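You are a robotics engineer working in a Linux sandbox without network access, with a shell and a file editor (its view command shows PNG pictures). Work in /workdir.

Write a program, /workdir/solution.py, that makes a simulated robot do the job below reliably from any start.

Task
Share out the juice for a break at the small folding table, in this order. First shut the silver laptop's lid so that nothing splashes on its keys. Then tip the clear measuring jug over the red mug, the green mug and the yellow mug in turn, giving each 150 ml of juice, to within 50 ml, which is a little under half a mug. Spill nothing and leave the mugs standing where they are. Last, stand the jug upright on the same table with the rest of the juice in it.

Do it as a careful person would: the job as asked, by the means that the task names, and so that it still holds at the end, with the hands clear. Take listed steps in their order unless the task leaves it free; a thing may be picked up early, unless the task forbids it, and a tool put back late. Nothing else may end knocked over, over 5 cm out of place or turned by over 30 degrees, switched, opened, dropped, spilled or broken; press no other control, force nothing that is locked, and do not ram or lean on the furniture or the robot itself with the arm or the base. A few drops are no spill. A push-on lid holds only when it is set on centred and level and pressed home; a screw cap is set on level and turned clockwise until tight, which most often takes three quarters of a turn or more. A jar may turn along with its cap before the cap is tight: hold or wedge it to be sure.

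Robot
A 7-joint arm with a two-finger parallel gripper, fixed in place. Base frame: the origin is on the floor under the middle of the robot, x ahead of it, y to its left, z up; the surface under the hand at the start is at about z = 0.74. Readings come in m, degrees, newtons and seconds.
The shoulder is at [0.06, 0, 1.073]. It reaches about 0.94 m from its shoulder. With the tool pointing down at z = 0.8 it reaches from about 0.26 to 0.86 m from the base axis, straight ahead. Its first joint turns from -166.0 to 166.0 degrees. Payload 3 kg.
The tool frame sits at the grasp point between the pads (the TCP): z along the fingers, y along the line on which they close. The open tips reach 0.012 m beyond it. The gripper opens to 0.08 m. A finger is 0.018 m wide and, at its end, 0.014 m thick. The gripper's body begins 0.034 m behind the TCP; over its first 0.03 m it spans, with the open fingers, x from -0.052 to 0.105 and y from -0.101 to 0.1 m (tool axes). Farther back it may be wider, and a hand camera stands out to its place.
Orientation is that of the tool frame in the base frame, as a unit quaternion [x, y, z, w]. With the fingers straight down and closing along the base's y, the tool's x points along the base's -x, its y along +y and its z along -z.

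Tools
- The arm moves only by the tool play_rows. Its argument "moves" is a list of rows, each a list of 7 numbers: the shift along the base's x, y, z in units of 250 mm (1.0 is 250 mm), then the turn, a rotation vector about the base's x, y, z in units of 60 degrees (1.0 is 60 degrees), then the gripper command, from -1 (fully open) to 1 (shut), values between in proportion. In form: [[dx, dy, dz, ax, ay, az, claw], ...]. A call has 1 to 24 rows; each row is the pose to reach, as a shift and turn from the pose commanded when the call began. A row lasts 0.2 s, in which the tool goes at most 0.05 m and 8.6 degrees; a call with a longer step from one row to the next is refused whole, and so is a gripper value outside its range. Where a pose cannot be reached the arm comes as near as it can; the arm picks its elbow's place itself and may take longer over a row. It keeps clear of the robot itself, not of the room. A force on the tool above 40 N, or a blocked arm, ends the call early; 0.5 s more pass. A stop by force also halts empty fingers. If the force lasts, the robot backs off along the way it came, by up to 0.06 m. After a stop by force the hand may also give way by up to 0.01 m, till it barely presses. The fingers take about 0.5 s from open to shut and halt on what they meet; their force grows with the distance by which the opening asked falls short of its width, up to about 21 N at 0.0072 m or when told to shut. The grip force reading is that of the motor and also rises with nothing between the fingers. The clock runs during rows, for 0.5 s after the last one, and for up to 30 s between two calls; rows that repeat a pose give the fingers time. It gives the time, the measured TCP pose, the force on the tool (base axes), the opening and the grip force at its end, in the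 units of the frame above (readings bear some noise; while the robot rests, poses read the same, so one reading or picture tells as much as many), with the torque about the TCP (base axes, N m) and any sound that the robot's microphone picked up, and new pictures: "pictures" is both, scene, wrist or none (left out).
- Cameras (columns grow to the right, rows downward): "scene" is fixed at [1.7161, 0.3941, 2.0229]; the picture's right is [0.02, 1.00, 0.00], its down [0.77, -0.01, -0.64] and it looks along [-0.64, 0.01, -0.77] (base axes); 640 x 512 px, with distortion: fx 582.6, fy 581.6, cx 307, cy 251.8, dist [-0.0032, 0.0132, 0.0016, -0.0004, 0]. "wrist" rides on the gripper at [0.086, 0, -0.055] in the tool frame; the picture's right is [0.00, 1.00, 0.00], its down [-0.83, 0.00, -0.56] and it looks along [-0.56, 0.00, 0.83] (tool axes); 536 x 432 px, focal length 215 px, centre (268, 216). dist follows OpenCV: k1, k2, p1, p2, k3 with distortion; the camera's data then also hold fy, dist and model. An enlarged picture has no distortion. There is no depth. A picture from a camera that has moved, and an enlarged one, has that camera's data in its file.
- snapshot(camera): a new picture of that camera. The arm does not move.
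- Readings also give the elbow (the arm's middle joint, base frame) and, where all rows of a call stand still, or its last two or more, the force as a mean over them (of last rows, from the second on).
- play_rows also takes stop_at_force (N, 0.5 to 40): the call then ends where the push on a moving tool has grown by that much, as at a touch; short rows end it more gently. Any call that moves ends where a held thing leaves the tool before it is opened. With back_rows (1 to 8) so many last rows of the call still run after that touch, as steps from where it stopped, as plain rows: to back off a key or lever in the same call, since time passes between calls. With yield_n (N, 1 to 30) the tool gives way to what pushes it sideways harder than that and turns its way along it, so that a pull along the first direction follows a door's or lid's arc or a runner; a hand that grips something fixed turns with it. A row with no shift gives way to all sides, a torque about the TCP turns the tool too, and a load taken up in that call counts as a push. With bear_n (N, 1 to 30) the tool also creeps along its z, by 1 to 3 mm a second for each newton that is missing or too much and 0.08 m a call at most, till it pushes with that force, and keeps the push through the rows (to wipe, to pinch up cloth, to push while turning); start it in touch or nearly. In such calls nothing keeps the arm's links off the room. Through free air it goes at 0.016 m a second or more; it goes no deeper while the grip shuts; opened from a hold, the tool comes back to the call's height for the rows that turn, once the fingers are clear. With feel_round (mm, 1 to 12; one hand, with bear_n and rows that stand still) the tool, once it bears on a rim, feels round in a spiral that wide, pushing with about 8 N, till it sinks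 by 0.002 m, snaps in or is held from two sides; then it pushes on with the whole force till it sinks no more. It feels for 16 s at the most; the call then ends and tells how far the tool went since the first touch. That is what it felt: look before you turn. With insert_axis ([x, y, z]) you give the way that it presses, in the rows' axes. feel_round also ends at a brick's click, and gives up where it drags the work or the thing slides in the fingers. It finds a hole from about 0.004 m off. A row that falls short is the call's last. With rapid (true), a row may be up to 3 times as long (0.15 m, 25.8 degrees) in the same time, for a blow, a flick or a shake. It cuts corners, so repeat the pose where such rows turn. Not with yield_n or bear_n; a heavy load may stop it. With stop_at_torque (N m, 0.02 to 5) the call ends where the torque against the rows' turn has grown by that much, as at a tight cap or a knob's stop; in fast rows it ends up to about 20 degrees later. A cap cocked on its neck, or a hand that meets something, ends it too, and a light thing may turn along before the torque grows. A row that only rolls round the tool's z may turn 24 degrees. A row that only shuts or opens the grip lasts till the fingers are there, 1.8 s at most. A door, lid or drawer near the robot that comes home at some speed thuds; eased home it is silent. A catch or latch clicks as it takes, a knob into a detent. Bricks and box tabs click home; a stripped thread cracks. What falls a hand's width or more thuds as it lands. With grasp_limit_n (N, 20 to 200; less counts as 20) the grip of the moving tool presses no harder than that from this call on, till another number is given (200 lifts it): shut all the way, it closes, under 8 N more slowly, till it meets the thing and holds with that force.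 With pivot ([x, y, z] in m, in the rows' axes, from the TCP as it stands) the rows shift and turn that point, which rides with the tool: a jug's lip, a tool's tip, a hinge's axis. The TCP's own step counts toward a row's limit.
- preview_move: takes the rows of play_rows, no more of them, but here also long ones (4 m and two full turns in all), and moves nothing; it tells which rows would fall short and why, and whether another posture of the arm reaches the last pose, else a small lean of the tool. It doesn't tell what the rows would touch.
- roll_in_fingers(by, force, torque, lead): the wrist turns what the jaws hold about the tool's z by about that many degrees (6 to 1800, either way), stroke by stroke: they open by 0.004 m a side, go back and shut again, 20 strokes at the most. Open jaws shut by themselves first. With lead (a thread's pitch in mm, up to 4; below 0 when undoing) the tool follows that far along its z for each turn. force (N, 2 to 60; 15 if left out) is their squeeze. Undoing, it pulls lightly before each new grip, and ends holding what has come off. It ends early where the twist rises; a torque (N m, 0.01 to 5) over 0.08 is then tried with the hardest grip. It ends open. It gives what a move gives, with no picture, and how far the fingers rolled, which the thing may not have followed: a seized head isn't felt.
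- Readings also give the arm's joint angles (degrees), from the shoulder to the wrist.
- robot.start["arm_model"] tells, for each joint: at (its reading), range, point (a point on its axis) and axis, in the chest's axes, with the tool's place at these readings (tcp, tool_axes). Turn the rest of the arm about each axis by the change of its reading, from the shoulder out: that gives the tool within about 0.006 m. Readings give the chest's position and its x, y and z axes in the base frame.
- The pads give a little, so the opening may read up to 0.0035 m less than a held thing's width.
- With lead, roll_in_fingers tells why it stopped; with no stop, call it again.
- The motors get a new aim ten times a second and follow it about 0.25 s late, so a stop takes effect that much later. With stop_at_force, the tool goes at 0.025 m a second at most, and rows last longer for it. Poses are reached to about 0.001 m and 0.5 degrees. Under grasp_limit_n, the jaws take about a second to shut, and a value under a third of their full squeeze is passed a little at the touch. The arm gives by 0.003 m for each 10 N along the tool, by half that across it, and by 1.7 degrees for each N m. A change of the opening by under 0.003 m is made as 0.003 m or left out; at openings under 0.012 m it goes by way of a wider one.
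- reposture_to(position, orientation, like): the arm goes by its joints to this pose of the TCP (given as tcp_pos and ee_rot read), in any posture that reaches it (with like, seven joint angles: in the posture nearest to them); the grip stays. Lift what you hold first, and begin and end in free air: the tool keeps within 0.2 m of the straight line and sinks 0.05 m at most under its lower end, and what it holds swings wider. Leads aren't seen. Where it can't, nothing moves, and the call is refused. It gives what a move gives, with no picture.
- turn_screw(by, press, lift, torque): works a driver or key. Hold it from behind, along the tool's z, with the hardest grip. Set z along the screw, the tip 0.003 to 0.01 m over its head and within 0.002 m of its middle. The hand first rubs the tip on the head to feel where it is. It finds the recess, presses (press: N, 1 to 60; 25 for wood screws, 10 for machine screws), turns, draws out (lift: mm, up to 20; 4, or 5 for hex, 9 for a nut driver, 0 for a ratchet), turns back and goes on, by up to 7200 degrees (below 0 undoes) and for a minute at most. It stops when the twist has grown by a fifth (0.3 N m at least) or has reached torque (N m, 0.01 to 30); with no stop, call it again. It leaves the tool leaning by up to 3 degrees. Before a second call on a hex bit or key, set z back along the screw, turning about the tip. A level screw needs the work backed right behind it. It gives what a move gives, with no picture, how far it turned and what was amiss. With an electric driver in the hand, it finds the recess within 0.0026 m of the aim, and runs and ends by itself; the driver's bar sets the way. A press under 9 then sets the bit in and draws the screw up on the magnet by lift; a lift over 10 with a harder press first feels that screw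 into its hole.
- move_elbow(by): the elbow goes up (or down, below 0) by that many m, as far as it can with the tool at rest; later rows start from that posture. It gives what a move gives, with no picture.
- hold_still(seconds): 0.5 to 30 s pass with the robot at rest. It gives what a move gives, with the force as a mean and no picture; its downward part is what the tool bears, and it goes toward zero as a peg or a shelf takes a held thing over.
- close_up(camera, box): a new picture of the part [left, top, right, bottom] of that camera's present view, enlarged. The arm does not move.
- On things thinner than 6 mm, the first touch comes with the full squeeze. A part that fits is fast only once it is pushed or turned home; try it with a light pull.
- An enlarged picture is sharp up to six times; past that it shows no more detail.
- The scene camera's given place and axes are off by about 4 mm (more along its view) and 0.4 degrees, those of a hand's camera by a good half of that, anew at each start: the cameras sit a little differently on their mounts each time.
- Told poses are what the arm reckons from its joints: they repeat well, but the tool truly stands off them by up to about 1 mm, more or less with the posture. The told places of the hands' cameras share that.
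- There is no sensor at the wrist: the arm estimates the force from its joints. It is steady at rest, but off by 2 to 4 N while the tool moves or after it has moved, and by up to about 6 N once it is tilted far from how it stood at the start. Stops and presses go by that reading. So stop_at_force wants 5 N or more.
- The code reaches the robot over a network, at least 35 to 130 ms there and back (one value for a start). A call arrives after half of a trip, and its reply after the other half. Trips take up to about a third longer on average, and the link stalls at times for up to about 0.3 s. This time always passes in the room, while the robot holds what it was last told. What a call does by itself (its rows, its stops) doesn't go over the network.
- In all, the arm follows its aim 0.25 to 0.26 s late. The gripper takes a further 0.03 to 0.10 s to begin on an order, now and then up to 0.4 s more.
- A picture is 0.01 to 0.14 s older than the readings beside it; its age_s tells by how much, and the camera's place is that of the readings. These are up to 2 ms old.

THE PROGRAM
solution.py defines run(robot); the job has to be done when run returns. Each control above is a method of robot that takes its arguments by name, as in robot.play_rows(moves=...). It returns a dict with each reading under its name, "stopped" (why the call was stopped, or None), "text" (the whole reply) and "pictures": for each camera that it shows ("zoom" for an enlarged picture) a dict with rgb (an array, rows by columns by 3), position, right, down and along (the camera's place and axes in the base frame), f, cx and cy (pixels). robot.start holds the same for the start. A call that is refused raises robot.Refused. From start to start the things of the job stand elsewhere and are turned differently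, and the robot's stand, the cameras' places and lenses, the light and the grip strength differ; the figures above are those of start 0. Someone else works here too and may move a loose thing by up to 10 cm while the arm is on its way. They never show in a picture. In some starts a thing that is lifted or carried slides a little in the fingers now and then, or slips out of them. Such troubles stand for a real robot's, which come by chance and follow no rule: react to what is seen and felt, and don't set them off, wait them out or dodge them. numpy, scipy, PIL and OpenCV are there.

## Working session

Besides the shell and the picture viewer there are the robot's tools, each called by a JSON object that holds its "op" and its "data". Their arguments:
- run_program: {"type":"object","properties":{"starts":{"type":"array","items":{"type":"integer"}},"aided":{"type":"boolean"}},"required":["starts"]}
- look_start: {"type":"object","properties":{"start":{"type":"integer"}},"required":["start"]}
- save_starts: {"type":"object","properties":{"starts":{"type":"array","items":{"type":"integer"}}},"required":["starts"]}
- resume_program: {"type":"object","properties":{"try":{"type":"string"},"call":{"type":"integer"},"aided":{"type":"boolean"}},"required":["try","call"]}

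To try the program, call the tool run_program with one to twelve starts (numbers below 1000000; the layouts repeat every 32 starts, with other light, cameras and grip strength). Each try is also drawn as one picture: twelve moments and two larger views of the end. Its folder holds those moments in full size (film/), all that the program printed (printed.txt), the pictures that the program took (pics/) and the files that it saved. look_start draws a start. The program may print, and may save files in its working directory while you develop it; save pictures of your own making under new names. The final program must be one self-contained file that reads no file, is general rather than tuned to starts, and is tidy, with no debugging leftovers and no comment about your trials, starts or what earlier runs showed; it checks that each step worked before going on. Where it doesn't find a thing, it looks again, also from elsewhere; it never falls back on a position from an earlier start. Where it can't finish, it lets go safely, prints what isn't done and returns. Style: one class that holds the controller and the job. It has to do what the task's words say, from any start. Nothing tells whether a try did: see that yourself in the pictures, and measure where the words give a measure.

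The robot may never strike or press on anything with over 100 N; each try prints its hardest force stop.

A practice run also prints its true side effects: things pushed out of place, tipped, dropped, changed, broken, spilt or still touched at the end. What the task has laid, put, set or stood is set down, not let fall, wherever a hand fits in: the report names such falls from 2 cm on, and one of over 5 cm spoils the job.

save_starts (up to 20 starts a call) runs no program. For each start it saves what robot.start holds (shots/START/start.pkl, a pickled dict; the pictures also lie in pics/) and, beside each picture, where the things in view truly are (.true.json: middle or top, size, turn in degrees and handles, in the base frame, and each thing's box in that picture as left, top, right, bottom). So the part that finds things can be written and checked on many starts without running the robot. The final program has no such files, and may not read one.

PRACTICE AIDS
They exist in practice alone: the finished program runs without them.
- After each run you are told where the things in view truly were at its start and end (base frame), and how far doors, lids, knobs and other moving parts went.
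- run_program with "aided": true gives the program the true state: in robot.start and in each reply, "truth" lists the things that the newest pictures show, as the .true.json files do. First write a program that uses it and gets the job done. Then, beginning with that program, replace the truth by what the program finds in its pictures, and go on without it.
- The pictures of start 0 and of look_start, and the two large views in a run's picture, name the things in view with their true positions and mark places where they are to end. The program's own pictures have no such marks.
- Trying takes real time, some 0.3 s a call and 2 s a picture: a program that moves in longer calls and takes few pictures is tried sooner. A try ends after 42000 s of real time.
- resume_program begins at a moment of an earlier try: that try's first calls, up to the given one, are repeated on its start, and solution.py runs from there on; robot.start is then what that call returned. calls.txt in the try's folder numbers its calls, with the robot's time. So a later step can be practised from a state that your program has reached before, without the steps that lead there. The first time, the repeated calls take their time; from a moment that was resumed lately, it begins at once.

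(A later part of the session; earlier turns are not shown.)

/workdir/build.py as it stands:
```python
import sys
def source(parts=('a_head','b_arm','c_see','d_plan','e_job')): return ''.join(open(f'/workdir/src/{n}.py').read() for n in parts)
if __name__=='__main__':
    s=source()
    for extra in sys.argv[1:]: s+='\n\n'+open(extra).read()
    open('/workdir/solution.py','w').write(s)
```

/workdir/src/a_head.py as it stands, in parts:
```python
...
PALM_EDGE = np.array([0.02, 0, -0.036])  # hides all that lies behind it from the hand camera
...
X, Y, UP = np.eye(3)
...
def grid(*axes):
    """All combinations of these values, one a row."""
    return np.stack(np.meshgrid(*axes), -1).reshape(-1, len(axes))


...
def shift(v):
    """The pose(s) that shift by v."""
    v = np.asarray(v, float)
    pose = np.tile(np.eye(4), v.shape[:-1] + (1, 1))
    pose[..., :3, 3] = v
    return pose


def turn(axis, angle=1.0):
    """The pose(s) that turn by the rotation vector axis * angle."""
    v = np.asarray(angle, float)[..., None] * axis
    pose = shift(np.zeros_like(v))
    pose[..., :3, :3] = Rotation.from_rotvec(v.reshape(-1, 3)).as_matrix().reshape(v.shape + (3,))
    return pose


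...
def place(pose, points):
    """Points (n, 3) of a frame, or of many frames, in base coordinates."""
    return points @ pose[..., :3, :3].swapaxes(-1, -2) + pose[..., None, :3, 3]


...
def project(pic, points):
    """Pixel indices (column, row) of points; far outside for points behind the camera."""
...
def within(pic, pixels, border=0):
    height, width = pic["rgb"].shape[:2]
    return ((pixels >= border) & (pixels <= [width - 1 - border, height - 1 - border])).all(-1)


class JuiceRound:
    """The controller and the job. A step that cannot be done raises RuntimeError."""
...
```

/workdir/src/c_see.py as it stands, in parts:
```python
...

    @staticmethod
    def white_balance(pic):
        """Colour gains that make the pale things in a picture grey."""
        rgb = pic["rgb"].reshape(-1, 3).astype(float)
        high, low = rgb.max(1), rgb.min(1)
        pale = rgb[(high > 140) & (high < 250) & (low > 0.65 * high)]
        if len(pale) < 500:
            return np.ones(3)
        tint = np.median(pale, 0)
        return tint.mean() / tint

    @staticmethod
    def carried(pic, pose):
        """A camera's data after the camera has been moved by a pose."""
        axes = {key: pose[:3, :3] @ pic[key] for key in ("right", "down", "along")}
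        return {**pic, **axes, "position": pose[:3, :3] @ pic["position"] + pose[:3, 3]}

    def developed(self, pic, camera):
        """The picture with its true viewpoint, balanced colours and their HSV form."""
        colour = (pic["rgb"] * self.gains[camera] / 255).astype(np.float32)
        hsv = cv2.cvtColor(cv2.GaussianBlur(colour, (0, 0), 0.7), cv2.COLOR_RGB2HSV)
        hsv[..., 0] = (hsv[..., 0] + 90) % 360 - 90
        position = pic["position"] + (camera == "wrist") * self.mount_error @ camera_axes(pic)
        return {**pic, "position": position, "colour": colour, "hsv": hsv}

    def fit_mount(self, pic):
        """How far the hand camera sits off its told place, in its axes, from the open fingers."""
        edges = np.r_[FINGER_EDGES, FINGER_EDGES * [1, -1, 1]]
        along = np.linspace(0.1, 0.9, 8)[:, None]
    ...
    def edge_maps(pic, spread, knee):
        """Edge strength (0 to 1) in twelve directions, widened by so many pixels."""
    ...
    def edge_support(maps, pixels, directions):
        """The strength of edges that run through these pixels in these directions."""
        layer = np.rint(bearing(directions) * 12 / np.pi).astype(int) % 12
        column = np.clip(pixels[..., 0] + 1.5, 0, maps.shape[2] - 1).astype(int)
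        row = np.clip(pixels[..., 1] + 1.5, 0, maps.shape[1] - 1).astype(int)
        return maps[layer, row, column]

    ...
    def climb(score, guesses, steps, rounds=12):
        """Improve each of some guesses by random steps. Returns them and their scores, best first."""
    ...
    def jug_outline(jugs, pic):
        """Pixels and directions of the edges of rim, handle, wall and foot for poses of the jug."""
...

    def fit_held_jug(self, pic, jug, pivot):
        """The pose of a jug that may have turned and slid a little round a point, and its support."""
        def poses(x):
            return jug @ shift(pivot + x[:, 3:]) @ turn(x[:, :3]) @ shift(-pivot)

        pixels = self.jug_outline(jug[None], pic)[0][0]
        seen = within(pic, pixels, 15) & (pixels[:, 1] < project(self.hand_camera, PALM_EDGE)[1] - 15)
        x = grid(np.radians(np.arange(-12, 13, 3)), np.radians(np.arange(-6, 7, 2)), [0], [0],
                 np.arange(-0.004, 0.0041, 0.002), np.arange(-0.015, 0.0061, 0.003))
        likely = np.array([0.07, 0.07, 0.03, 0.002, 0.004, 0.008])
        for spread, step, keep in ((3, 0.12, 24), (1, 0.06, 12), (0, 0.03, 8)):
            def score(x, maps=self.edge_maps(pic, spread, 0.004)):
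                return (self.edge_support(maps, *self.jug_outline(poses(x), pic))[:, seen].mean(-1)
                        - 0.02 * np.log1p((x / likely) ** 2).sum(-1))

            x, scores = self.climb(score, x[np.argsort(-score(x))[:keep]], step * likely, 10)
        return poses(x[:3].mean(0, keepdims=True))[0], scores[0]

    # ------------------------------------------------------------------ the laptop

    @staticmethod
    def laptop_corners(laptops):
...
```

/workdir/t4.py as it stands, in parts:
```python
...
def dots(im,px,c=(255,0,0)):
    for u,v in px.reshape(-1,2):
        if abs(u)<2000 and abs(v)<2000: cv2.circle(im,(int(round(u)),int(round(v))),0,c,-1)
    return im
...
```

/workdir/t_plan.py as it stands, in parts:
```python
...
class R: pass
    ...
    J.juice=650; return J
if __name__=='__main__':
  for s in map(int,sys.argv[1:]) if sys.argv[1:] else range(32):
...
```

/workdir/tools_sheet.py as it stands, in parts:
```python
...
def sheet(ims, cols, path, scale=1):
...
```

```bash
cd /workdir; for d in runs/015_start*; do echo == $d; cut -c1-150 $d/printed.txt | head -16; done
```

```text
== runs/015_start10
closed 13.4 0.0486 [0.0, 0.2, 0.4]
lift t=15.3 c=[2.0, -0.0, -0.0] h=[2.0, -1.0, -1.0] yaw=-0 sag=-0.2 w=0.0486 g=24.1
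tilt t=19.8 c=[1.0, -0.0, -1.0] h=[2.0, -0.0, -2.0] yaw=-1 sag=-0.5 w=0.0486 g=25.1
tilt t=25.8 c=[-1.0, -1.0, -8.0] h=[-1.0, -5.0, -10.0] yaw=-3 sag=-1.9 w=0.0479 g=22.1
end t=90.5 c=[-0.0, -1.0, -8.0] h=[0.0, -4.0, -10.0] yaw=-3 sag=0.5 w=0.0479 g=22.3
STOP 97.5 stopped in row 15: the force on the tool changed by as much as was ask [0.3657, 0.4353, 0.8587] [0.3, -1.9, -4.5]
== runs/015_start11
closed 13.2 0.0488 [0.0, 0.3, 0.3]
lift t=15.2 c=[-0.0, -0.0, -0.0] h=[0.0, 0.0, -1.0] yaw=1 sag=-0.4 w=0.0485 g=26.1
tilt t=19.7 c=[0.0, -0.0, -0.0] h=[1.0, 1.0, -1.0] yaw=1 sag=-0.8 w=0.0485 g=26.2
end t=90.9 c=[0.0, -0.0, -1.0] h=[1.0, 0.0, -1.0] yaw=1 sag=-0.6 w=0.0485 g=26.4
STOP 98.3 stopped in row 16: the force on the tool changed by as much as was ask [0.2686, 0.4546, 0.8504] [-1.2, -2.0, -5.2]
== runs/015_start12
closed 14.7 0.0485 [-1.7, -0.9, 1.0]
lift t=16.7 c=[-0.0, -1.0, 1.0] h=[0.0, -2.0, 1.0] yaw=0 sag=-0.2 w=0.0485 g=37.5
tilt t=21.5 c=[1.0, 0.0, 0.0] h=[1.0, 0.0, -1.0] yaw=0 sag=-0.8 w=0.0485 g=37.5
move t=37.0 c=[-1.0, 0.0, -2.0] h=[-0.0, -1.0, -5.0] yaw=-1 sag=1.9 w=0.048 g=35.0
tilt t=62.5 c=[-2.0, -0.0, -5.0] h=[-1.0, -0.0, -9.0] yaw=0 sag=-2.1 w=0.0479 g=35.0
end t=94.1 c=[-2.0, -0.0, -5.0] h=[-1.0, -0.0, -8.0] yaw=-0 sag=1.8 w=0.0479 g=35.3
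STOP 101.9 stopped in row 15: the force on the tool changed by as much as was ask [0.4015, 0.5682, 0.8558] [2.0, 0.9, -6.5]
== runs/015_start31
closed 15.4 0.0488 [-0.4, 2.1, -1.3]
lift t=17.4 c=[2.0, -0.0, -0.0] h=[2.0, 0.0, -1.0] yaw=-0 sag=-0.0 w=0.0488 g=32.3
tilt t=21.9 c=[-0.0, 0.0, -3.0] h=[1.0, 0.0, -5.0] yaw=0 sag=-1.9 w=0.048 g=30.4
move t=57.4 c=[-0.0, 0.0, -7.0] h=[-0.0, 4.0, -10.0] yaw=3 sag=1.6 w=0.0476 g=28.8
tilt t=76.0 c=[-2.0, 1.0, -10.0] h=[-1.0, 7.0, -13.0] yaw=5 sag=-2.0 w=0.0476 g=28.3
move t=94.1 c=[-0.0, 1.0, -12.0] h=[-1.0, 9.0, -16.0] yaw=5 sag=1.8 w=0.0472 g=27.6
end t=94.1 c=[-0.0, 1.0, -13.0] h=[-1.0, 8.0, -16.0] yaw=5 sag=1.8 w=0.0472 g=27.6
STOP 101.0 stopped in row 14: the force on the tool changed by as much as was ask [0.3569, 0.5892, 0.8636] [0.8, -0.3, -6.1]
== runs/015_start6
closed 13.8 0.0484 [0.0, 0.9, 0.7]
lift t=15.8 c=[1.0, 0.0, -0.0] h=[1.0, -1.0, -1.0] yaw=-0 sag=-0.2 w=0.0484 g=33.3
tilt t=20.4 c=[0.0, 0.0, 1.0] h=[1.0, 0.0, -1.0] yaw=-1 sag=-0.7 w=0.0484 g=33.0
move t=22.8 c=[-1.0, 0.0, -3.0] h=[-1.0, -2.0, -6.0] yaw=-2 sag=1.8 w=0.0478 g=31.7
move t=28.9 c=[-2.0, -0.0, -6.0] h=[-1.0, -5.0, -9.0] yaw=-3 sag=1.9 w=0.0476 g=30.6
tilt t=63.6 c=[-1.0, -1.0, -9.0] h=[-1.0, -9.0, -12.0] yaw=-6 sag=-1.7 w=0.0473 g=29.5
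tilt t=79.9 c=[-3.0, -2.0, -14.0] h=[-3.0, -12.0, -16.0] yaw=-8 sag=-1.9 w=0.0467 g=27.6
tilt t=84.7 c=[-4.0, -2.0, -18.0] h=[-5.0, -15.0, -24.0] yaw=-10 sag=-3.7 w=0.0455 g=31.6
end t=84.7 c=[-4.0, -2.0, -19.0] h=[-5.0, -15.0, -24.0] yaw=-10 sag=-3.7 w=0.0455 g=31.6
STOP 92.0 stopped in row 13: the force on the tool changed by as much as was ask [0.3632, 0.5464, 0.8702] [0.0, -0.8, -5.0]
== runs/015_start7
closed 14.8 0.0485 [1.4, -0.4, -0.6]
lift t=16.9 c=[0.0, -0.0, 1.0] h=[0.0, 0.0, -0.0] yaw=-0 sag=-0.5 w=0.0485 g=38.5
tilt t=21.5 c=[-1.0, 0.0, -2.0] h=[-1.0, 1.0, -5.0] yaw=0 sag=-2.7 w=0.0481 g=36.7
tilt t=39.3 c=[-2.0, 1.0, -5.0] h=[-1.0, 4.0, -9.0] yaw=4 sag=-1.9 w=0.0476 g=34.9
tilt t=44.4 c=[-2.0, 1.0, -8.0] h=[-2.0, 8.0, -11.0] yaw=6 sag=-2.6 w=0.0474 g=33.4
tilt t=49.5 c=[-2.0, 2.0, -11.0] h=[-3.0, 10.0, -15.0] yaw=8 sag=-2.5 w=0.0469 g=32.4
tilt t=66.0 c=[-3.0, 1.0, -16.0] h=[-3.0, 14.0, -19.0] yaw=10 sag=-2.4 w=0.0465 g=38.6
end t=93.3 c=[-3.0, 1.0, -16.0] h=[-3.0, 14.0, -19.0] yaw=10 sag=-2.5 w=0.0465 g=38.8
STOP 101.1 stopped in row 13: the force on the tool changed by as much as was ask [0.2846, 0.5212, 0.867] [0.0, 0.8, -3.3]
== runs/015_start8
closed 12.8 0.0485 [-1.2, -0.6, 0.7]
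lift t=14.8 c=[1.0, -0.0, -0.0] h=[1.0, -0.0, -1.0] yaw=0 sag=-0.4 w=0.0483 g=42.1
tilt t=19.2 c=[-0.0, -0.0, -0.0] h=[1.0, 0.0, -0.0] yaw=0 sag=-0.6 w=0.0483 g=42.1
tilt t=56.4 c=[-1.0, 0.0, -3.0] h=[-1.0, 0.0, -6.0] yaw=0 sag=-1.8 w=0.0481 g=39.9
move t=64.7 c=[-1.0, 0.0, -7.0] h=[-1.0, 1.0, -10.0] yaw=1 sag=1.8 w=0.0479 g=40.4
end t=91.0 c=[-1.0, 1.0, -6.0] h=[-2.0, 1.0, -10.0] yaw=1 sag=1.8 w=0.0479 g=39.8
STOP 98.0 stopped in row 15: the force on the tool changed by as much as was ask [0.3296, 0.617, 0.8578] [-0.2, 0.9, -4.7]
== runs/015_start9
closed 14.1 0.0486 [-0.3, 0.5, -0.1]
lift t=16.1 c=[0.0, 0.0, -1.0] h=[0.0, -1.0, -2.0] yaw=-1 sag=-0.2 w=0.0486 g=35.3
tilt t=20.6 c=[0.0, -1.0, -1.0] h=[0.0, -1.0, -1.0] yaw=-1 sag=-0.6 w=0.0486 g=35.3
end t=91.3 c=[1.0, -1.0, -0.0] h=[1.0, -1.0, -2.0] yaw=-0 sag=-0.2 w=0.0486 g=35.2
STOP 98.7 stopped in row 17: the force on the tool changed by as much as was ask [0.391, 0.4523, 0.8505] [1.4, -0.1, -4.8]
```

```bash
cd /workdir; for s in 2 10 31; do echo == $s; grep -n -E "heard|shut_laptop|refine_lap|measure_jug|mug_content.*[1-9][0-9][0-9]?\.|STOP" runs/012_start$s/log.txt | cut -c1-170 | head -24; done; sed -n 18,34p runs/012_start2/calls.txt
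```

```text
== 2
3:[4 4.9] refine_laptops(arr(200, 4), (pic, pic), ((2, 0.0060, 30), (1, 0.0020, 1))) -> ([0.8016, 0.5471, 4.649, 0.6301], 0.7151) ERR [-6.4, 9.1] yaw 0.5 angle 36.1/37.5 
14:[19 27.8] refine_laptops(arr(80, 4), (pic, pic), ((3, 0.0080, 20), (1, 0.0020, 5), (0, 0.0007, 1))) -> ([0.8054, 0.5394, 4.6366, 0.6623], 0.7534) ERR [-2.6, 1.4] yaw -
15:   24 heard: thud
16:[32 49.3] refine_laptops(arr(80, 4), (pic, pic), ((3, 0.0080, 20), (1, 0.0020, 5), (0, 0.0007, 1))) -> ([0.8095, 0.5399, 4.6418, 0.0006], 0.8043) ERR [1.5, 1.9] yaw -0
17:[32 49.3] shut_laptop() -> None (8.3s)
22:[38 60.8] measure_jug([0.2799, 0.5959, 0.7409]) -> True ERR jug [1.3, 0.5, 0.9] handle 0.4 juice 605.034928144871 (3.7s)
29:[47 75.7] measure_jug([0.2734, 0.5935, 0.7409]) -> True ERR jug [0.9, 0.5, 0.9] handle 0.2 juice 605.3975871862746 (3.4s)
36:[56 89.6] measure_jug([0.273, 0.5936, 0.7409]) -> True ERR jug [0.9, 0.6, 0.9] handle 0.2 juice 600.379685737611 (3.9s)
43:[65 104.5] measure_jug([0.2729, 0.5936, 0.7409]) -> True ERR jug [0.9, 0.6, 0.9] handle 0.2 juice 603.4540833008994 (3.2s)
50:[74 118.3] measure_jug([0.2729, 0.5936, 0.7409]) -> True ERR jug [0.3, 0.5, 0.9] handle 0.4 juice 605.8068074880624 (3.3s)
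77:[100 164.4] mug_content(pic, [0.4721, 0.4182, 0.7408]) -> 134.6113 (0.0s)
101:[118 193.5] mug_content(pic, [0.4505, 0.2588, 0.7406]) -> 138.4019 (0.0s)
125:[136 223.3] mug_content(pic, [0.2651, 0.2563, 0.739]) -> 144.0980 (0.0s)
134:  STOP 142 stopped in row 11: the force on the tool changed by as much as was asked; the commanded pose now lies on the row's line, as far along as the tool got [-1.4
142:[148 239.4] mug_content(pic, [0.4731, 0.4188, 0.7405]) -> 140.2992 (0.0s)
145:[151 241.3] mug_content(pic, [0.4506, 0.2589, 0.741]) -> 152.6656 (0.0s)
148:[152 241.3] mug_content(pic, [0.2644, 0.2573, 0.7403]) -> 148.8543 (0.0s)
== 10
3:[4 6.7] refine_laptops(arr(200, 4), (pic, pic), ((2, 0.0060, 30), (1, 0.0020, 1))) -> ([0.8081, 0.483, 4.638, 0.6664], 0.8074) ERR [0.1, -5.0] yaw -0.1 angle 38.2/37.5 
22:[43 51.5] refine_laptops(arr(80, 4), (pic, pic), ((3, 0.0080, 20), (1, 0.0020, 5), (0, 0.0007, 1))) -> ([0.8094, 0.4873, 4.6388, 0.6381], 0.7493) ERR [1.4, -0.7] yaw -
23:   48 heard: thud
24:[56 75.4] refine_laptops(arr(80, 4), (pic, pic), ((3, 0.0080, 20), (1, 0.0020, 5), (0, 0.0007, 1))) -> ([0.8105, 0.4864, 4.6434, 0.0002], 0.7915) ERR [3.5, -0.6] yaw -
25:[56 75.4] shut_laptop() -> None (8.5s)
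32:[65 89.2] measure_jug([0.3359, 0.5081, 0.7409]) -> True ERR jug [1.5, 0.0, 0.9] handle 0.0 juice 596.8292214582806 (5.3s)
60:[91 137.4] mug_content(pic, [0.5693, 0.3775, 0.7411]) -> 111.9838 (0.0s)
74:[104 159.5] mug_content(pic, [0.5692, 0.3778, 0.7412]) -> 173.7265 (0.0s)
98:[122 191.6] mug_content(pic, [0.6273, 0.153, 0.7425]) -> 130.8263 (0.0s)
105:  STOP 130 stopped in row 10: the force on the tool changed by as much as was asked; the commanded pose now lies on the row's line, as far along as the tool got [1.6,
114:[139 217.5] measure_jug([0.3596, 0.4863, 0.7409]) -> True ERR jug [0.9, -0.2, 0.9] handle 0.5 juice 266.4844605131654 (3.3s)
127:[152 243.1] mug_content(pic, [0.6287, 0.1519, 0.7423]) -> 120.4459 (0.0s)
147:  STOP 171 stopped in row 10: the force on the tool changed by as much as was asked; the commanded pose now lies on the row's line, as far along as the tool got [0.6,
158:[183 286.3] measure_jug([0.384, 0.4641, 0.7409]) -> True ERR jug [1.4, -0.1, 0.9] handle -0.3 juice 235.80953308434428 (4.5s)
172:[196 309.4] mug_content(pic, [0.2268, 0.3397, 0.7417]) -> 25.2554 (0.0s)
186:[209 332.4] mug_content(pic, [0.2272, 0.3401, 0.7417]) -> 230.0586 (0.0s)
195:  STOP 215 stopped in row 8: the force on the tool changed by as much as was asked; the commanded pose now lies on the row's line, as far along as the tool got [0.2, 
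196:  STOP 216 stopped in row 4: the force on the tool changed by as much as was asked; the commanded pose now lies on the row's line, as far along as the tool got [-0.3,
204:[222 350.4] mug_content(pic, [0.5694, 0.3782, 0.7417]) -> 171.8050 (0.0s)
207:[225 352.6] mug_content(pic, [0.6298, 0.1517, 0.7406]) -> 127.9912 (0.0s)
210:[228 356.1] mug_content(pic, [0.2278, 0.3415, 0.7394]) -> 231.0402 (0.0s)
== 31
3:[4 4.9] refine_laptops(arr(200, 4), (pic, pic), ((2, 0.0060, 30), (1, 0.0020, 1))) -> ([0.8054, 0.5928, 4.6475, 0.6473], 0.6805) ERR [-2.6, 4.8] yaw 0.4 angle 37.1/37.5
14:[19 30.7] refine_laptops(arr(80, 4), (pic, pic), ((3, 0.0080, 20), (1, 0.0020, 5), (0, 0.0007, 1))) -> ([0.8062, 0.5889, 4.6442, 0.6412], 0.7110) ERR [-1.8, 0.9] yaw 0
15:   24 heard: thud
16:[32 51.7] refine_laptops(arr(80, 4), (pic, pic), ((3, 0.0080, 20), (1, 0.0020, 5), (0, 0.0007, 1))) -> ([0.8078, 0.5904, 4.6461, 0.0024], 0.8035) ERR [0.8, 3.4] yaw -0
17:[32 51.7] shut_laptop() -> None (8.6s)
22:[38 64.2] measure_jug([0.2801, 0.596, 0.7409]) -> True ERR jug [-1.1, 0.9, 0.9] handle 0.6 juice 613.9599270088393 (3.6s)
49:[64 111.5] mug_content(pic, [0.4867, 0.6674, 0.7414]) -> 138.4019 (0.0s)
73:[82 140.1] mug_content(pic, [0.4677, 0.2858, 0.7403]) -> 106.3579 (0.0s)
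86:  STOP 91 stopped in row 10: the held thing left the tool; the commanded pose is now the measured one [2.1, -0.6, -0.3]
90:   92 heard: thud, thud, thud
92:   93 heard: thud
101:[118 183.4] measure_jug([0.2781, 0.6022, 0.7409]) -> False ERR jug [602.7, 1188.9, 789.9] handle -137.4 juice 362.3965138883475 (0.9s)
108:[144 204.1] measure_jug([0.525, 0.292, 0.7409]) -> False ERR jug [602.7, 1188.9, 789.9] handle -137.4 juice 362.3965138883475 (0.7s)
115:[168 224.4] measure_jug([0.141, 0.316, 0.7409]) -> False ERR jug [602.7, 1188.9, 789.9] handle -137.4 juice 362.3965138883475 (0.7s)
123:[190 254.2] measure_jug([0.517, 0.62, 0.7409]) -> False ERR jug [602.7, 1188.9, 789.9] handle -137.4 juice 362.3965138883475 (0.8s)
130:[216 285.7] measure_jug([0.517, 0.62, 0.7409]) -> False ERR jug [602.7, 1188.9, 789.9] handle -137.4 juice 362.3965138883475 (0.8s)
137:[240 307.4] measure_jug([0.157, 0.404, 0.7409]) -> False ERR jug [602.7, 1188.9, 789.9] handle -137.4 juice 362.3965138883475 (0.7s)
143:[260 321.7] measure_jug([-0.115, 0.308, 0.7409]) -> False ERR jug [602.7, 1188.9, 789.9] handle -137.4 juice 362.3965138883475 (0.6s)
150:[288 345.8] measure_jug([0.149, 0.54, 0.7409]) -> False ERR jug [602.7, 1188.9, 789.9] handle -137.4 juice 362.3965138883475 (0.6s)
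153:[296 351.7] measure_jug([-0.115, 0.308, 0.7409]) -> False ERR jug [602.7, 1188.9, 789.9] handle -137.4 juice 362.3965138883475 (0.2s)
160:[318 380.2] measure_jug([0.517, 0.62, 0.7409]) -> False ERR jug [602.7, 1188.9, 789.9] handle -137.4 juice 362.3965138883475 (0.8s)
172:[346 403.3] measure_jug([0.2781, 0.6022, 0.7409]) -> False ERR jug [602.7, 1188.9, 789.9] handle -137.4 juice 362.3965138883475 (0.7s)
178:[370 421.8] measure_jug([0.021, 0.572, 0.7409]) -> False ERR jug [602.7, 1188.9, 789.9] handle -137.4 juice 362.3965138883475 (0.6s)
185:[392 438.9] measure_jug([0.525, 0.308, 0.7409]) -> False ERR jug [602.7, 1188.9, 789.9] handle -137.4 juice 362.3965138883475 (0.6s)
18 27.8 s play_rows
19 27.9 s snapshot
20 31.8 s preview_move
21 34.2 s play_rows
22 35.4 s play_rows
23 39.8 s play_rows
24 40.7 s play_rows
25 41.7 s play_rows
26 43.9 s play_rows
27 44.0 s preview_move
28 47.1 s play_rows
29 47.2 s snapshot
30 47.3 s preview_move
31 49.3 s play_rows
32 49.3 s snapshot
33 53.7 s preview_move
34 58.9 s play_rows
```

```bash
cd /workdir; cp -r src src_012; cat > t12.py <<'EOF'
from t_plan import *
import pickle
def load(s):
    d=pickle.load(open(f'runs/015_start{s}/hold.pkl','rb')); r=R(); r.start=d['start']; J=JuiceRound(r); return J,d['data']
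if __name__=='__main__':
    J,D=load(6); p=J.developed(D[0]['pic'],'wrist')
    for sp in (3,1,0):
        t0=time.process_time(); m=J.edge_maps(p,sp,.004); print(time.process_time()-t0, m.dtype)
    jug=D[0]['tool']@D[0]['hold']; t0=time.process_time(); J.fit_held_jug(p,jug,np.linalg.inv(D[0]['hold'])[:3,3]); print(time.process_time()-t0)
    from t4 import bgr,dots,sheet
    ims=[]
    for k in (0,1,len(D)-8,len(D)-1):
        p=J.developed(D[k]['pic'],'wrist'); jug=D[k]['tool']@D[k]['hold']
        ims.append(dots(bgr(p),J.jug_outline(jug[None],p)[0]))
    sheet(ims,2,'v/a.png',1.3)
EOF
python t12.py
```

```text
0.911174881 float32
0.9249701230000005 float32
0.9034055590000003 float32
3.0969726179999997
```

View /workdir/v/a.png

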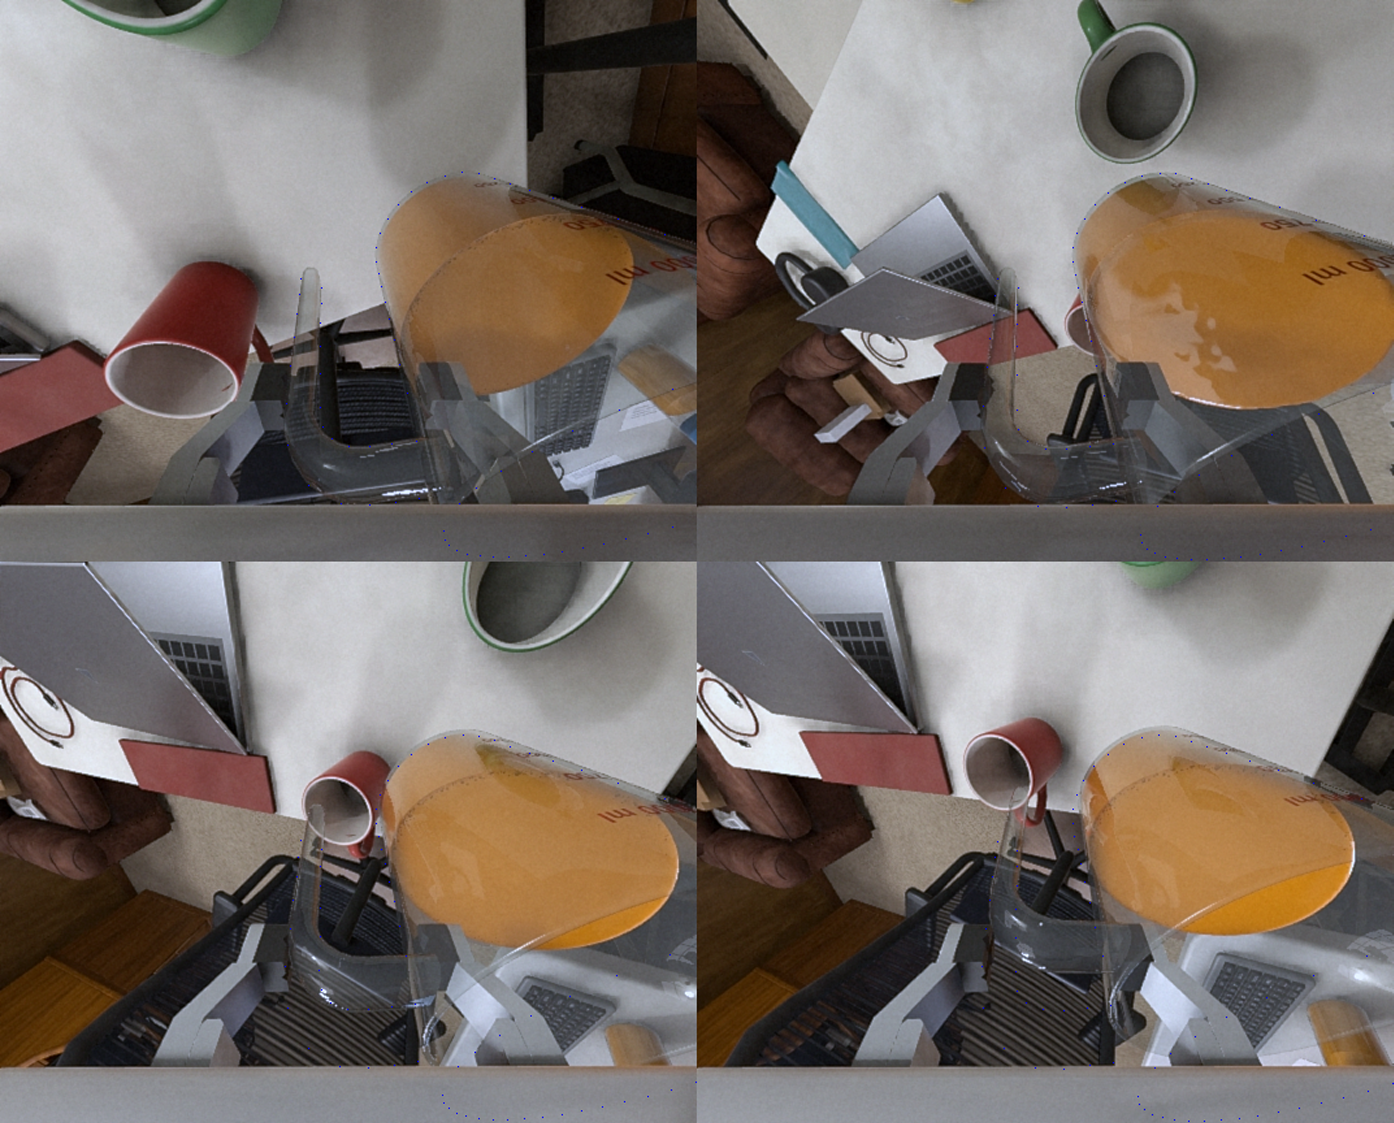

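```bash
cd /workdir; python - <<'EOF'
import re
p='src/c_see.py'; s=open(p).read()
old=s[s.index('    @staticmethod\n    def edge_maps'):s.index('    @staticmethod\n    def edge_support')]
new='''    @staticmethod
    def edge_strength(pic, knee):
        """Edge strength in twelve directions, from 0 to 1; a half for a slope of about knee."""
        image = cv2.GaussianBlur(np.log(pic["colour"] + 0.08), (0, 0), 0.8)
        dx, dy = (cv2.Sobel(image, -1, *order, scale=1 / 8) for order in ((1, 0), (0, 1)))
        mean = np.full((1, 3), 1 / 3)
        slope = np.sqrt(cv2.transform(dx * dx + dy * dy, mean))
        busy = cv2.blur(np.minimum(slope, 4 * knee), (21, 21))
        column, row = np.meshgrid(*[np.arange(-5.0, 6)] * 2)
        maps = []
        for angle in np.arange(12) * np.pi / 12:
            c, s = float(np.cos(angle)), float(np.sin(angle))
            line = np.exp(-(column * c + row * s) ** 2 / 18 - (row * c - column * s) ** 2 / 0.6)
            line = np.where(line > 0.02, line, 0) / line[line > 0.02].sum()
            across = cv2.transform(cv2.filter2D(dy * c - dx * s, -1, line) ** 2, mean)
            along = cv2.filter2D(cv2.transform(np.abs(dx * c + dy * s), mean), -1, line)
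            strength = np.maximum(np.sqrt(across) - along, 0)
            maps.append(strength / (strength + knee + busy))
        return maps

    def edge_maps(self, pic, spread, knee):
        """A picture's edge strengths, widened by so many pixels and framed by zeros."""
        if knee not in pic["edges"]:
            pic["edges"][knee] = self.edge_strength(pic, knee)
        disc = cv2.getStructuringElement(cv2.MORPH_ELLIPSE, (2 * spread + 1,) * 2)
        return np.array([np.pad(cv2.dilate(layer, disc), 1) for layer in pic["edges"][knee]])

'''
s=s.replace(old,new)
s=s.replace('''"colour": colour, "hsv": hsv}''','''"colour": colour, "hsv": hsv, "edges": {}}''')
old=s[s.index('    def fit_held_jug'):s.index('    # ------------------------------------------------------------------ the laptop')]
new='''    def fit_held_jug(self, pic, jug, pivot):
        """The pose of a jug that may have slid, swung round a point and spun, and its support."""
        def poses(x):
            swing = shift(pivot + x[:, 3:]) @ turn(x[:, :3] * [1, 1, 0]) @ shift(-pivot)
            return jug @ swing @ turn(UP, x[:, 2])

        pixels = self.jug_outline(jug[None], pic)[0][0]
        palm = project(self.hand_camera, PALM_EDGE)[1]
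        seen = within(pic, pixels, 15) & (pixels[:, 1] < palm - 15)
        x = grid(*[np.radians(np.arange(-most, most + 1, 2)) for most in (4, 4, 10)],
                 [0], [0], np.arange(-0.018, 0.0031, 0.003))
        likely = np.array([0.03, 0.04, 0.06, 0.002, 0.002, 0.008])
        for spread, step, keep in ((3, 0.15, 24), (1, 0.08, 12), (0, 0.04, 8)):
            def score(x, maps=self.edge_maps(pic, spread, 0.004)):
                support = self.edge_support(maps, *self.jug_outline(poses(x), pic))
                return support[:, seen].mean(-1) - 0.01 * np.log1p((x / likely) ** 2).sum(-1)

            x, scores = self.climb(score, x[np.argsort(-score(x))[:keep]], step * likely, 10)
        return poses(x[:3].mean(0, keepdims=True))[0], scores[0]

'''
s=s.replace(old,new); open(p,'w').write(s)
EOF
cat > t13.py <<'EOF'
from t12 import *
mode=sys.argv[1]
E=[]
for s in map(int,sys.argv[2:]):
    J,D=load(s); hold=D[0]['hold']; T=0
    for k,d in enumerate(D):
        p=J.developed(d['pic'],'wrist'); t0=time.process_time()
        prior=hold if mode!='fresh' else d['hold']
        jug,sup=J.fit_held_jug(p,d['tool']@prior,np.linalg.inv(prior)[:3,3]); T=time.process_time()-t0
        hold=np.linalg.inv(d['tool'])@jug; t=d['truth']
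        F=d['tool']@d['hold']; Fi=np.linalg.inv(F)
        tr=place(Fi,np.array([t['centre'],t['handles'][0]]))*1e3; es=place(Fi@jug,np.array([[.015,0,.0725],[.095,0,.08]]))*1e3
        rel=Fi@jug; sw,sg=np.degrees(rel[2,1]),np.degrees(rel[2,0]); 
        tilt=np.degrees(np.arccos(min(1,jug[2,2]))); tp=np.linalg.inv(hold)[:3,3]*1e3
        E.append(np.r_[(es-tr).ravel(),tilt-t['tilt'] if t['tilt']>15 else np.nan,sup])
        if mode=='v': print(s,k,'true h',(tr[1]-[95,0,80]).round(0),'err c',(es-tr)[0].round(0),'h',(es-tr)[1].round(0),f'tilt {tilt:.1f}/{t["tilt"]} swing {sw:.1f} sag {sg:.1f} tcp {tp.round(0)} sup {sup:.2f} w {d["w"]} {T:.1f}s')
E=np.array(E); np.set_printoptions(suppress=True,linewidth=150); print('mean',np.nanmean(E,0).round(2),'\nsd',np.nanstd(E,0).round(2),'\nmax',np.nanmax(np.abs(E),0).round(1),'minsup',E[:,-1].min().round(2))
EOF
python t13.py v 6 7; python t13.py inc 10 31 8 9 11 12
```

```text
6 0 true h [ 1. -1. -1.] err c [-1. -0.  0.] h [-1.  0.  1.] tilt 0.8/0 swing 0.7 sag -0.1 tcp [ 78.   1. 110.] sup 0.68 w 0.0484 0.5s
6 1 true h [ 1.  0. -1.] err c [ 0. -0. -2.] h [-1.  1. -1.] tilt 27.4/27 swing 0.2 sag -0.3 tcp [ 78.  -1. 112.] sup 0.69 w 0.0484 0.4s
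6 2 true h [-1. -2. -6.] err c [ 0. -1.  0.] h [ 0. -1.  0.] tilt 1.7/2 swing -0.3 sag -1.8 tcp [ 78.   2. 115.] sup 0.72 w 0.0478 0.4s
6 3 true h [-0. -2. -6.] err c [-1. -2.  0.] h [-1. -3. -0.] tilt 25.5/26 swing -0.7 sag -2.6 tcp [ 78.   4. 116.] sup 0.64 w 0.0481 0.4s
6 4 true h [-1. -5. -9.] err c [-0. -1.  1.] h [-1. -1.  1.] tilt 2.5/2 swing -0.1 sag -2.5 tcp [ 78.   5. 118.] sup 0.66 w 0.0476 0.4s
6 5 true h [-1. -5. -9.] err c [-0. -2.  1.] h [-1. -1. -0.] tilt 24.2/26 swing -0.5 sag -3.5 tcp [ 77.   5. 119.] sup 0.66 w 0.0476 0.4s
6 6 true h [-2. -5. -9.] err c [-0. -1.  1.] h [ 0. -1.  0.] tilt 2.6/2 swing -0.3 sag -2.8 tcp [ 78.   5. 118.] sup 0.70 w 0.0476 0.4s
6 7 true h [-1. -5. -9.] err c [ 0.  0. -0.] h [-1. -0. -0.] tilt 25.1/25 swing -0.1 sag -2.4 tcp [ 78.   4. 118.] sup 0.57 w 0.0476 0.4s
6 8 true h [-1. -5. -8.] err c [-0. -0.  1.] h [ 0. -1. -0.] tilt 2.7/2 swing -0.2 sag -2.8 tcp [ 77.   5. 118.] sup 0.67 w 0.0476 0.4s
6 9 true h [-1. -5. -9.] err c [-1. -1.  0.] h [-1. -1. -1.] tilt 24.1/26 swing -0.6 sag -3.8 tcp [ 78.   4. 119.] sup 0.67 w 0.0476 0.4s
6 10 true h [-1. -5. -8.] err c [ 0. -0. -0.] h [ 0.  1. -0.] tilt 2.0/2 swing -0.5 sag -2.3 tcp [ 78.   4. 118.] sup 0.64 w 0.0476 0.4s
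6 11 true h [-1. -5. -8.] err c [-0. -0.  1.] h [-0. -0. -1.] tilt 25.2/26 swing -0.4 sag -2.5 tcp [ 77.   4. 118.] sup 0.65 w 0.0476 0.5s
6 12 true h [-1. -5. -8.] err c [ 0. -1.  0.] h [-0. -1. -0.] tilt 2.4/2 swing -0.4 sag -2.6 tcp [ 77.   5. 118.] sup 0.72 w 0.0476 0.5s
6 13 true h [-1. -5. -9.] err c [-0. -1.  0.] h [-1. -0.  0.] tilt 25.1/26 swing -0.2 sag -2.6 tcp [ 78.   4. 118.] sup 0.65 w 0.0476 0.4s
6 14 true h [-1. -5. -8.] err c [-0.  0. -0.] h [-1. -2.  0.] tilt 1.7/2 swing 0.5 sag -1.8 tcp [ 78.   6. 117.] sup 0.63 w 0.0476 0.5s
6 15 true h [ -0.  -5. -10.] err c [-1. -1.  1.] h [-1. -1.  0.] tilt 25.3/26 swing 0.1 sag -2.3 tcp [ 78.   6. 118.] sup 0.69 w 0.0476 0.5s
6 16 true h [-1. -5. -9.] err c [ 0. -0.  0.] h [-0. -1.  1.] tilt 1.8/2 swing 0.2 sag -2.1 tcp [ 78.   5. 117.] sup 0.71 w 0.0476 0.5s
6 17 true h [ -1.  -9. -12.] err c [-1. -1.  0.] h [-2.  0. -1.] tilt 24.1/26 swing -1.2 sag -3.5 tcp [ 77.   7. 123.] sup 0.63 w 0.0473 0.4s
6 18 true h [ -1.  -9. -12.] err c [-0. -1.  2.] h [-1. -2.  0.] tilt 3.0/2 swing -0.8 sag -3.1 tcp [ 77.   8. 121.] sup 0.66 w 0.0473 0.4s
6 19 true h [ -1.  -9. -12.] err c [-1. -1.  1.] h [-1. -0. -1.] tilt 24.1/25 swing -0.8 sag -3.4 tcp [ 77.   7. 122.] sup 0.67 w 0.0473 0.4s
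6 20 true h [ -2.  -9. -13.] err c [ 0. -1.  2.] h [ 0. -1.  1.] tilt 2.4/2 swing -0.2 sag -2.8 tcp [ 77.   8. 121.] sup 0.68 w 0.0473 0.4s
6 21 true h [ -2.  -9. -13.] err c [-0. -1.  1.] h [-0. -1.  0.] tilt 25.1/26 swing -0.8 sag -2.7 tcp [ 77.   8. 122.] sup 0.66 w 0.0473 0.4s
6 22 true h [ -2.  -9. -12.] err c [-0. -0.  1.] h [-1. -2.  0.] tilt 2.8/2 swing -0.5 sag -3.0 tcp [ 78.   9. 121.] sup 0.67 w 0.0473 0.4s
6 23 true h [ -3. -12. -16.] err c [-0. -1.  2.] h [-1. -2.  0.] tilt 25.1/26 swing -1.1 sag -2.7 tcp [ 78.  11. 125.] sup 0.64 w 0.0467 0.4s
6 24 true h [ -2. -12. -18.] err c [-1. -1.  0.] h [-0.  1. -1.] tilt 2.9/2 swing -0.8 sag -3.2 tcp [ 77.   9. 128.] sup 0.67 w 0.0467 0.4s
6 25 true h [ -5. -15. -24.] err c [-0. -1. -0.] h [-1.  1. -0.] tilt 23.7/24 swing -1.8 sag -3.8 tcp [ 78.  11. 133.] sup 0.63 w 0.0455 0.4s
6 26 true h [ -5. -15. -24.] err c [-1. -1. -0.] h [-1.  0. -1.] tilt 23.6/24 swing -2.2 sag -3.8 tcp [ 78.  11. 134.] sup 0.63 w 0.0455 0.4s
7 0 true h [ 0.  0. -0.] err c [ 0. -0.  2.] h [0. 0. 1.] tilt 1.3/0 swing -0.1 sag -1.7 tcp [ 77.  -0. 109.] sup 0.66 w 0.0485 0.4s
7 1 true h [-1.  1. -5.] err c [ 0. -1.  1.] h [-0. -0.  0.] tilt 24.3/25 swing 0.1 sag -3.4 tcp [ 77.  -1. 114.] sup 0.67 w 0.0481 0.4s
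7 2 true h [-0.  0. -5.] err c [0. 0. 1.] h [-0.  1. -0.] tilt 3.7/2 swing 0.3 sag -3.8 tcp [ 77.  -1. 114.] sup 0.69 w 0.0481 0.4s
7 3 true h [-1.  2. -5.] err c [-0. -1.  1.] h [-1. -1. -0.] tilt 24.3/26 swing 0.2 sag -3.4 tcp [ 78.  -0. 115.] sup 0.69 w 0.0481 0.5s
7 4 true h [-1.  1. -5.] err c [-1. -1.  2.] h [-0.  0.  0.] tilt 2.9/2 swing -0.2 sag -3.2 tcp [ 78.  -1. 113.] sup 0.70 w 0.0481 0.5s
7 5 true h [-1.  1. -5.] err c [-0. -1.  1.] h [-1. -1.  0.] tilt 25.1/26 swing 0.0 sag -2.8 tcp [ 78.  -0. 114.] sup 0.66 w 0.0481 0.5s
7 6 true h [-1.  1. -5.] err c [ 1. -0.  0.] h [ 0. -2.  1.] tilt 2.4/2 swing 0.6 sag -2.2 tcp [ 77.   1. 114.] sup 0.67 w 0.0481 0.4s
7 7 true h [-1.  4. -9.] err c [ 0. -0.  0.] h [-0. -2.  0.] tilt 25.0/26 swing 0.9 sag -2.8 tcp [ 77.  -2. 118.] sup 0.62 w 0.0476 0.5s
7 8 true h [-1.  5. -9.] err c [-0. -1.  1.] h [-0. -1.  1.] tilt 2.3/2 swing -0.1 sag -2.6 tcp [ 78.  -3. 117.] sup 0.67 w 0.0476 0.4s
7 9 true h [ -2.   8. -11.] err c [ 1. -1. -0.] h [0. 0. 0.] tilt 25.6/25 swing 0.6 sag -2.0 tcp [ 78.  -6. 120.] sup 0.69 w 0.0474 0.5s
7 10 true h [ -1.   8. -12.] err c [ 1. -0.  0.] h [ 0. -2.  1.] tilt 1.5/2 swing 0.6 sag -1.9 tcp [ 77.  -5. 121.] sup 0.65 w 0.0474 0.4s
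7 11 true h [ -3.  10. -15.] err c [-0. -1. -1.] h [ 0. -2. -2.] tilt 24.1/25 swing 1.1 sag -3.3 tcp [ 77.  -6. 126.] sup 0.70 w 0.0469 0.4s
7 12 true h [ -2.  10. -16.] err c [ 0. -1.  1.] h [-1. -2.  0.] tilt 3.1/2 swing 0.7 sag -3.4 tcp [ 77.  -7. 124.] sup 0.68 w 0.0469 0.5s
7 13 true h [ -2.  10. -14.] err c [ 0. -1. -1.] h [-0. -2. -1.] tilt 25.3/25 swing 1.0 sag -2.1 tcp [ 78.  -6. 125.] sup 0.67 w 0.0469 0.5s
7 14 true h [ -2.  11. -15.] err c [ 0. -3. -0.] h [ 0. -5.  0.] tilt 2.6/3 swing -1.3 sag -2.2 tcp [ 77.  -5. 124.] sup 0.70 w 0.0469 0.5s
7 15 true h [ -1.  10. -15.] err c [-0. -1.  2.] h [-1. -1.  0.] tilt 24.7/26 swing 0.8 sag -3.1 tcp [ 77.  -7. 124.] sup 0.67 w 0.0469 0.4s
7 16 true h [ -2.  11. -15.] err c [ 0. -1.  1.] h [-0. -0. -0.] tilt 2.8/2 swing 0.2 sag -2.9 tcp [ 77.  -8. 124.] sup 0.70 w 0.0469 0.5s
7 17 true h [ -3.  14. -19.] err c [ 0. -0.  2.] h [-0.  1.  1.] tilt 24.2/25 swing 0.4 sag -3.2 tcp [ 77. -11. 127.] sup 0.72 w 0.0465 0.5s
7 18 true h [ -3.  13. -19.] err c [ 0. -0.  1.] h [ 0. -0. -1.] tilt 3.1/2 swing 1.0 sag -3.0 tcp [ 77. -10. 129.] sup 0.72 w 0.0465 0.4s
7 19 true h [ -4.  14. -19.] err c [-0. -0.  1.] h [-0. -1. -1.] tilt 24.2/26 swing 1.1 sag -3.7 tcp [ 77.  -9. 129.] sup 0.70 w 0.0465 0.5s
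7 20 true h [ -4.  13. -19.] err c [ 1. -2.  0.] h [ 1. -1.  0.] tilt 2.8/2 swing 0.5 sag -2.9 tcp [ 77.  -9. 128.] sup 0.71 w 0.0465 0.5s
7 21 true h [ -3.  13. -19.] err c [-1. -2.  0.] h [-1. -2. -2.] tilt 24.0/25 swing 1.3 sag -3.7 tcp [ 77.  -8. 130.] sup 0.62 w 0.0465 0.5s
7 22 true h [ -3.  14. -20.] err c [ 0. -0.  0.] h [-0. -2.  0.] tilt 2.7/2 swing 1.0 sag -2.9 tcp [ 77.  -9. 129.] sup 0.73 w 0.0465 0.5s
7 23 true h [ -3.  13. -19.] err c [ 1. -1. -1.] h [ 1. -2. -1.] tilt 25.1/25 swing 1.3 sag -2.6 tcp [ 77.  -8. 129.] sup 0.70 w 0.0465 0.4s
7 24 true h [ -3.  14. -19.] err c [ 1. -1. -0.] h [ 1. -1. -0.] tilt 2.6/2 swing 1.4 sag -2.6 tcp [ 77.  -9. 129.] sup 0.70 w 0.0465 0.4s
7 25 true h [ -3.  13. -19.] err c [-0. -1.  2.] h [-1. -0.  0.] tilt 24.2/25 swing 0.7 sag -3.4 tcp [ 77. -10. 128.] sup 0.68 w 0.0465 0.4s
7 26 true h [ -3.  13. -19.] err c [ 0. -1. -1.] h [-0. -2. -1.] tilt 2.6/2 swing 0.8 sag -2.7 tcp [ 78.  -8. 129.] sup 0.69 w 0.0465 0.4s
7 27 true h [ -3.  14. -19.] err c [ 0. -1.  0.] h [-1. -2. -1.] tilt 24.5/25 swing 1.1 sag -2.9 tcp [ 78.  -8. 129.] sup 0.65 w 0.0465 0.4s
7 28 true h [ -3.  14. -19.] err c [ 0. -2.  0.] h [-1. -2. -1.] tilt 24.3/25 swing 1.0 sag -3.2 tcp [ 77.  -9. 130.] sup 0.62 w 0.0465 0.4s
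mean [-0.07 -0.82  0.52 -0.4  -0.91 -0.16 -0.79  0.67] 
sd [0.48 0.61 0.86 0.56 1.11 0.67 0.66 0.03] 
max [1.4 3.1 2.4 1.8 4.8 2.  1.9 0.7] minsup 0.57
mean [-0.35  0.42  0.46 -0.68  0.75  0.47 -0.33  0.67] 
sd [0.76 0.9  0.9  0.77 1.54 0.71 0.56 0.04] 
max [2.4 3.1 2.9 2.5 4.8 2.1 1.6 0.8] minsup 0.58
```

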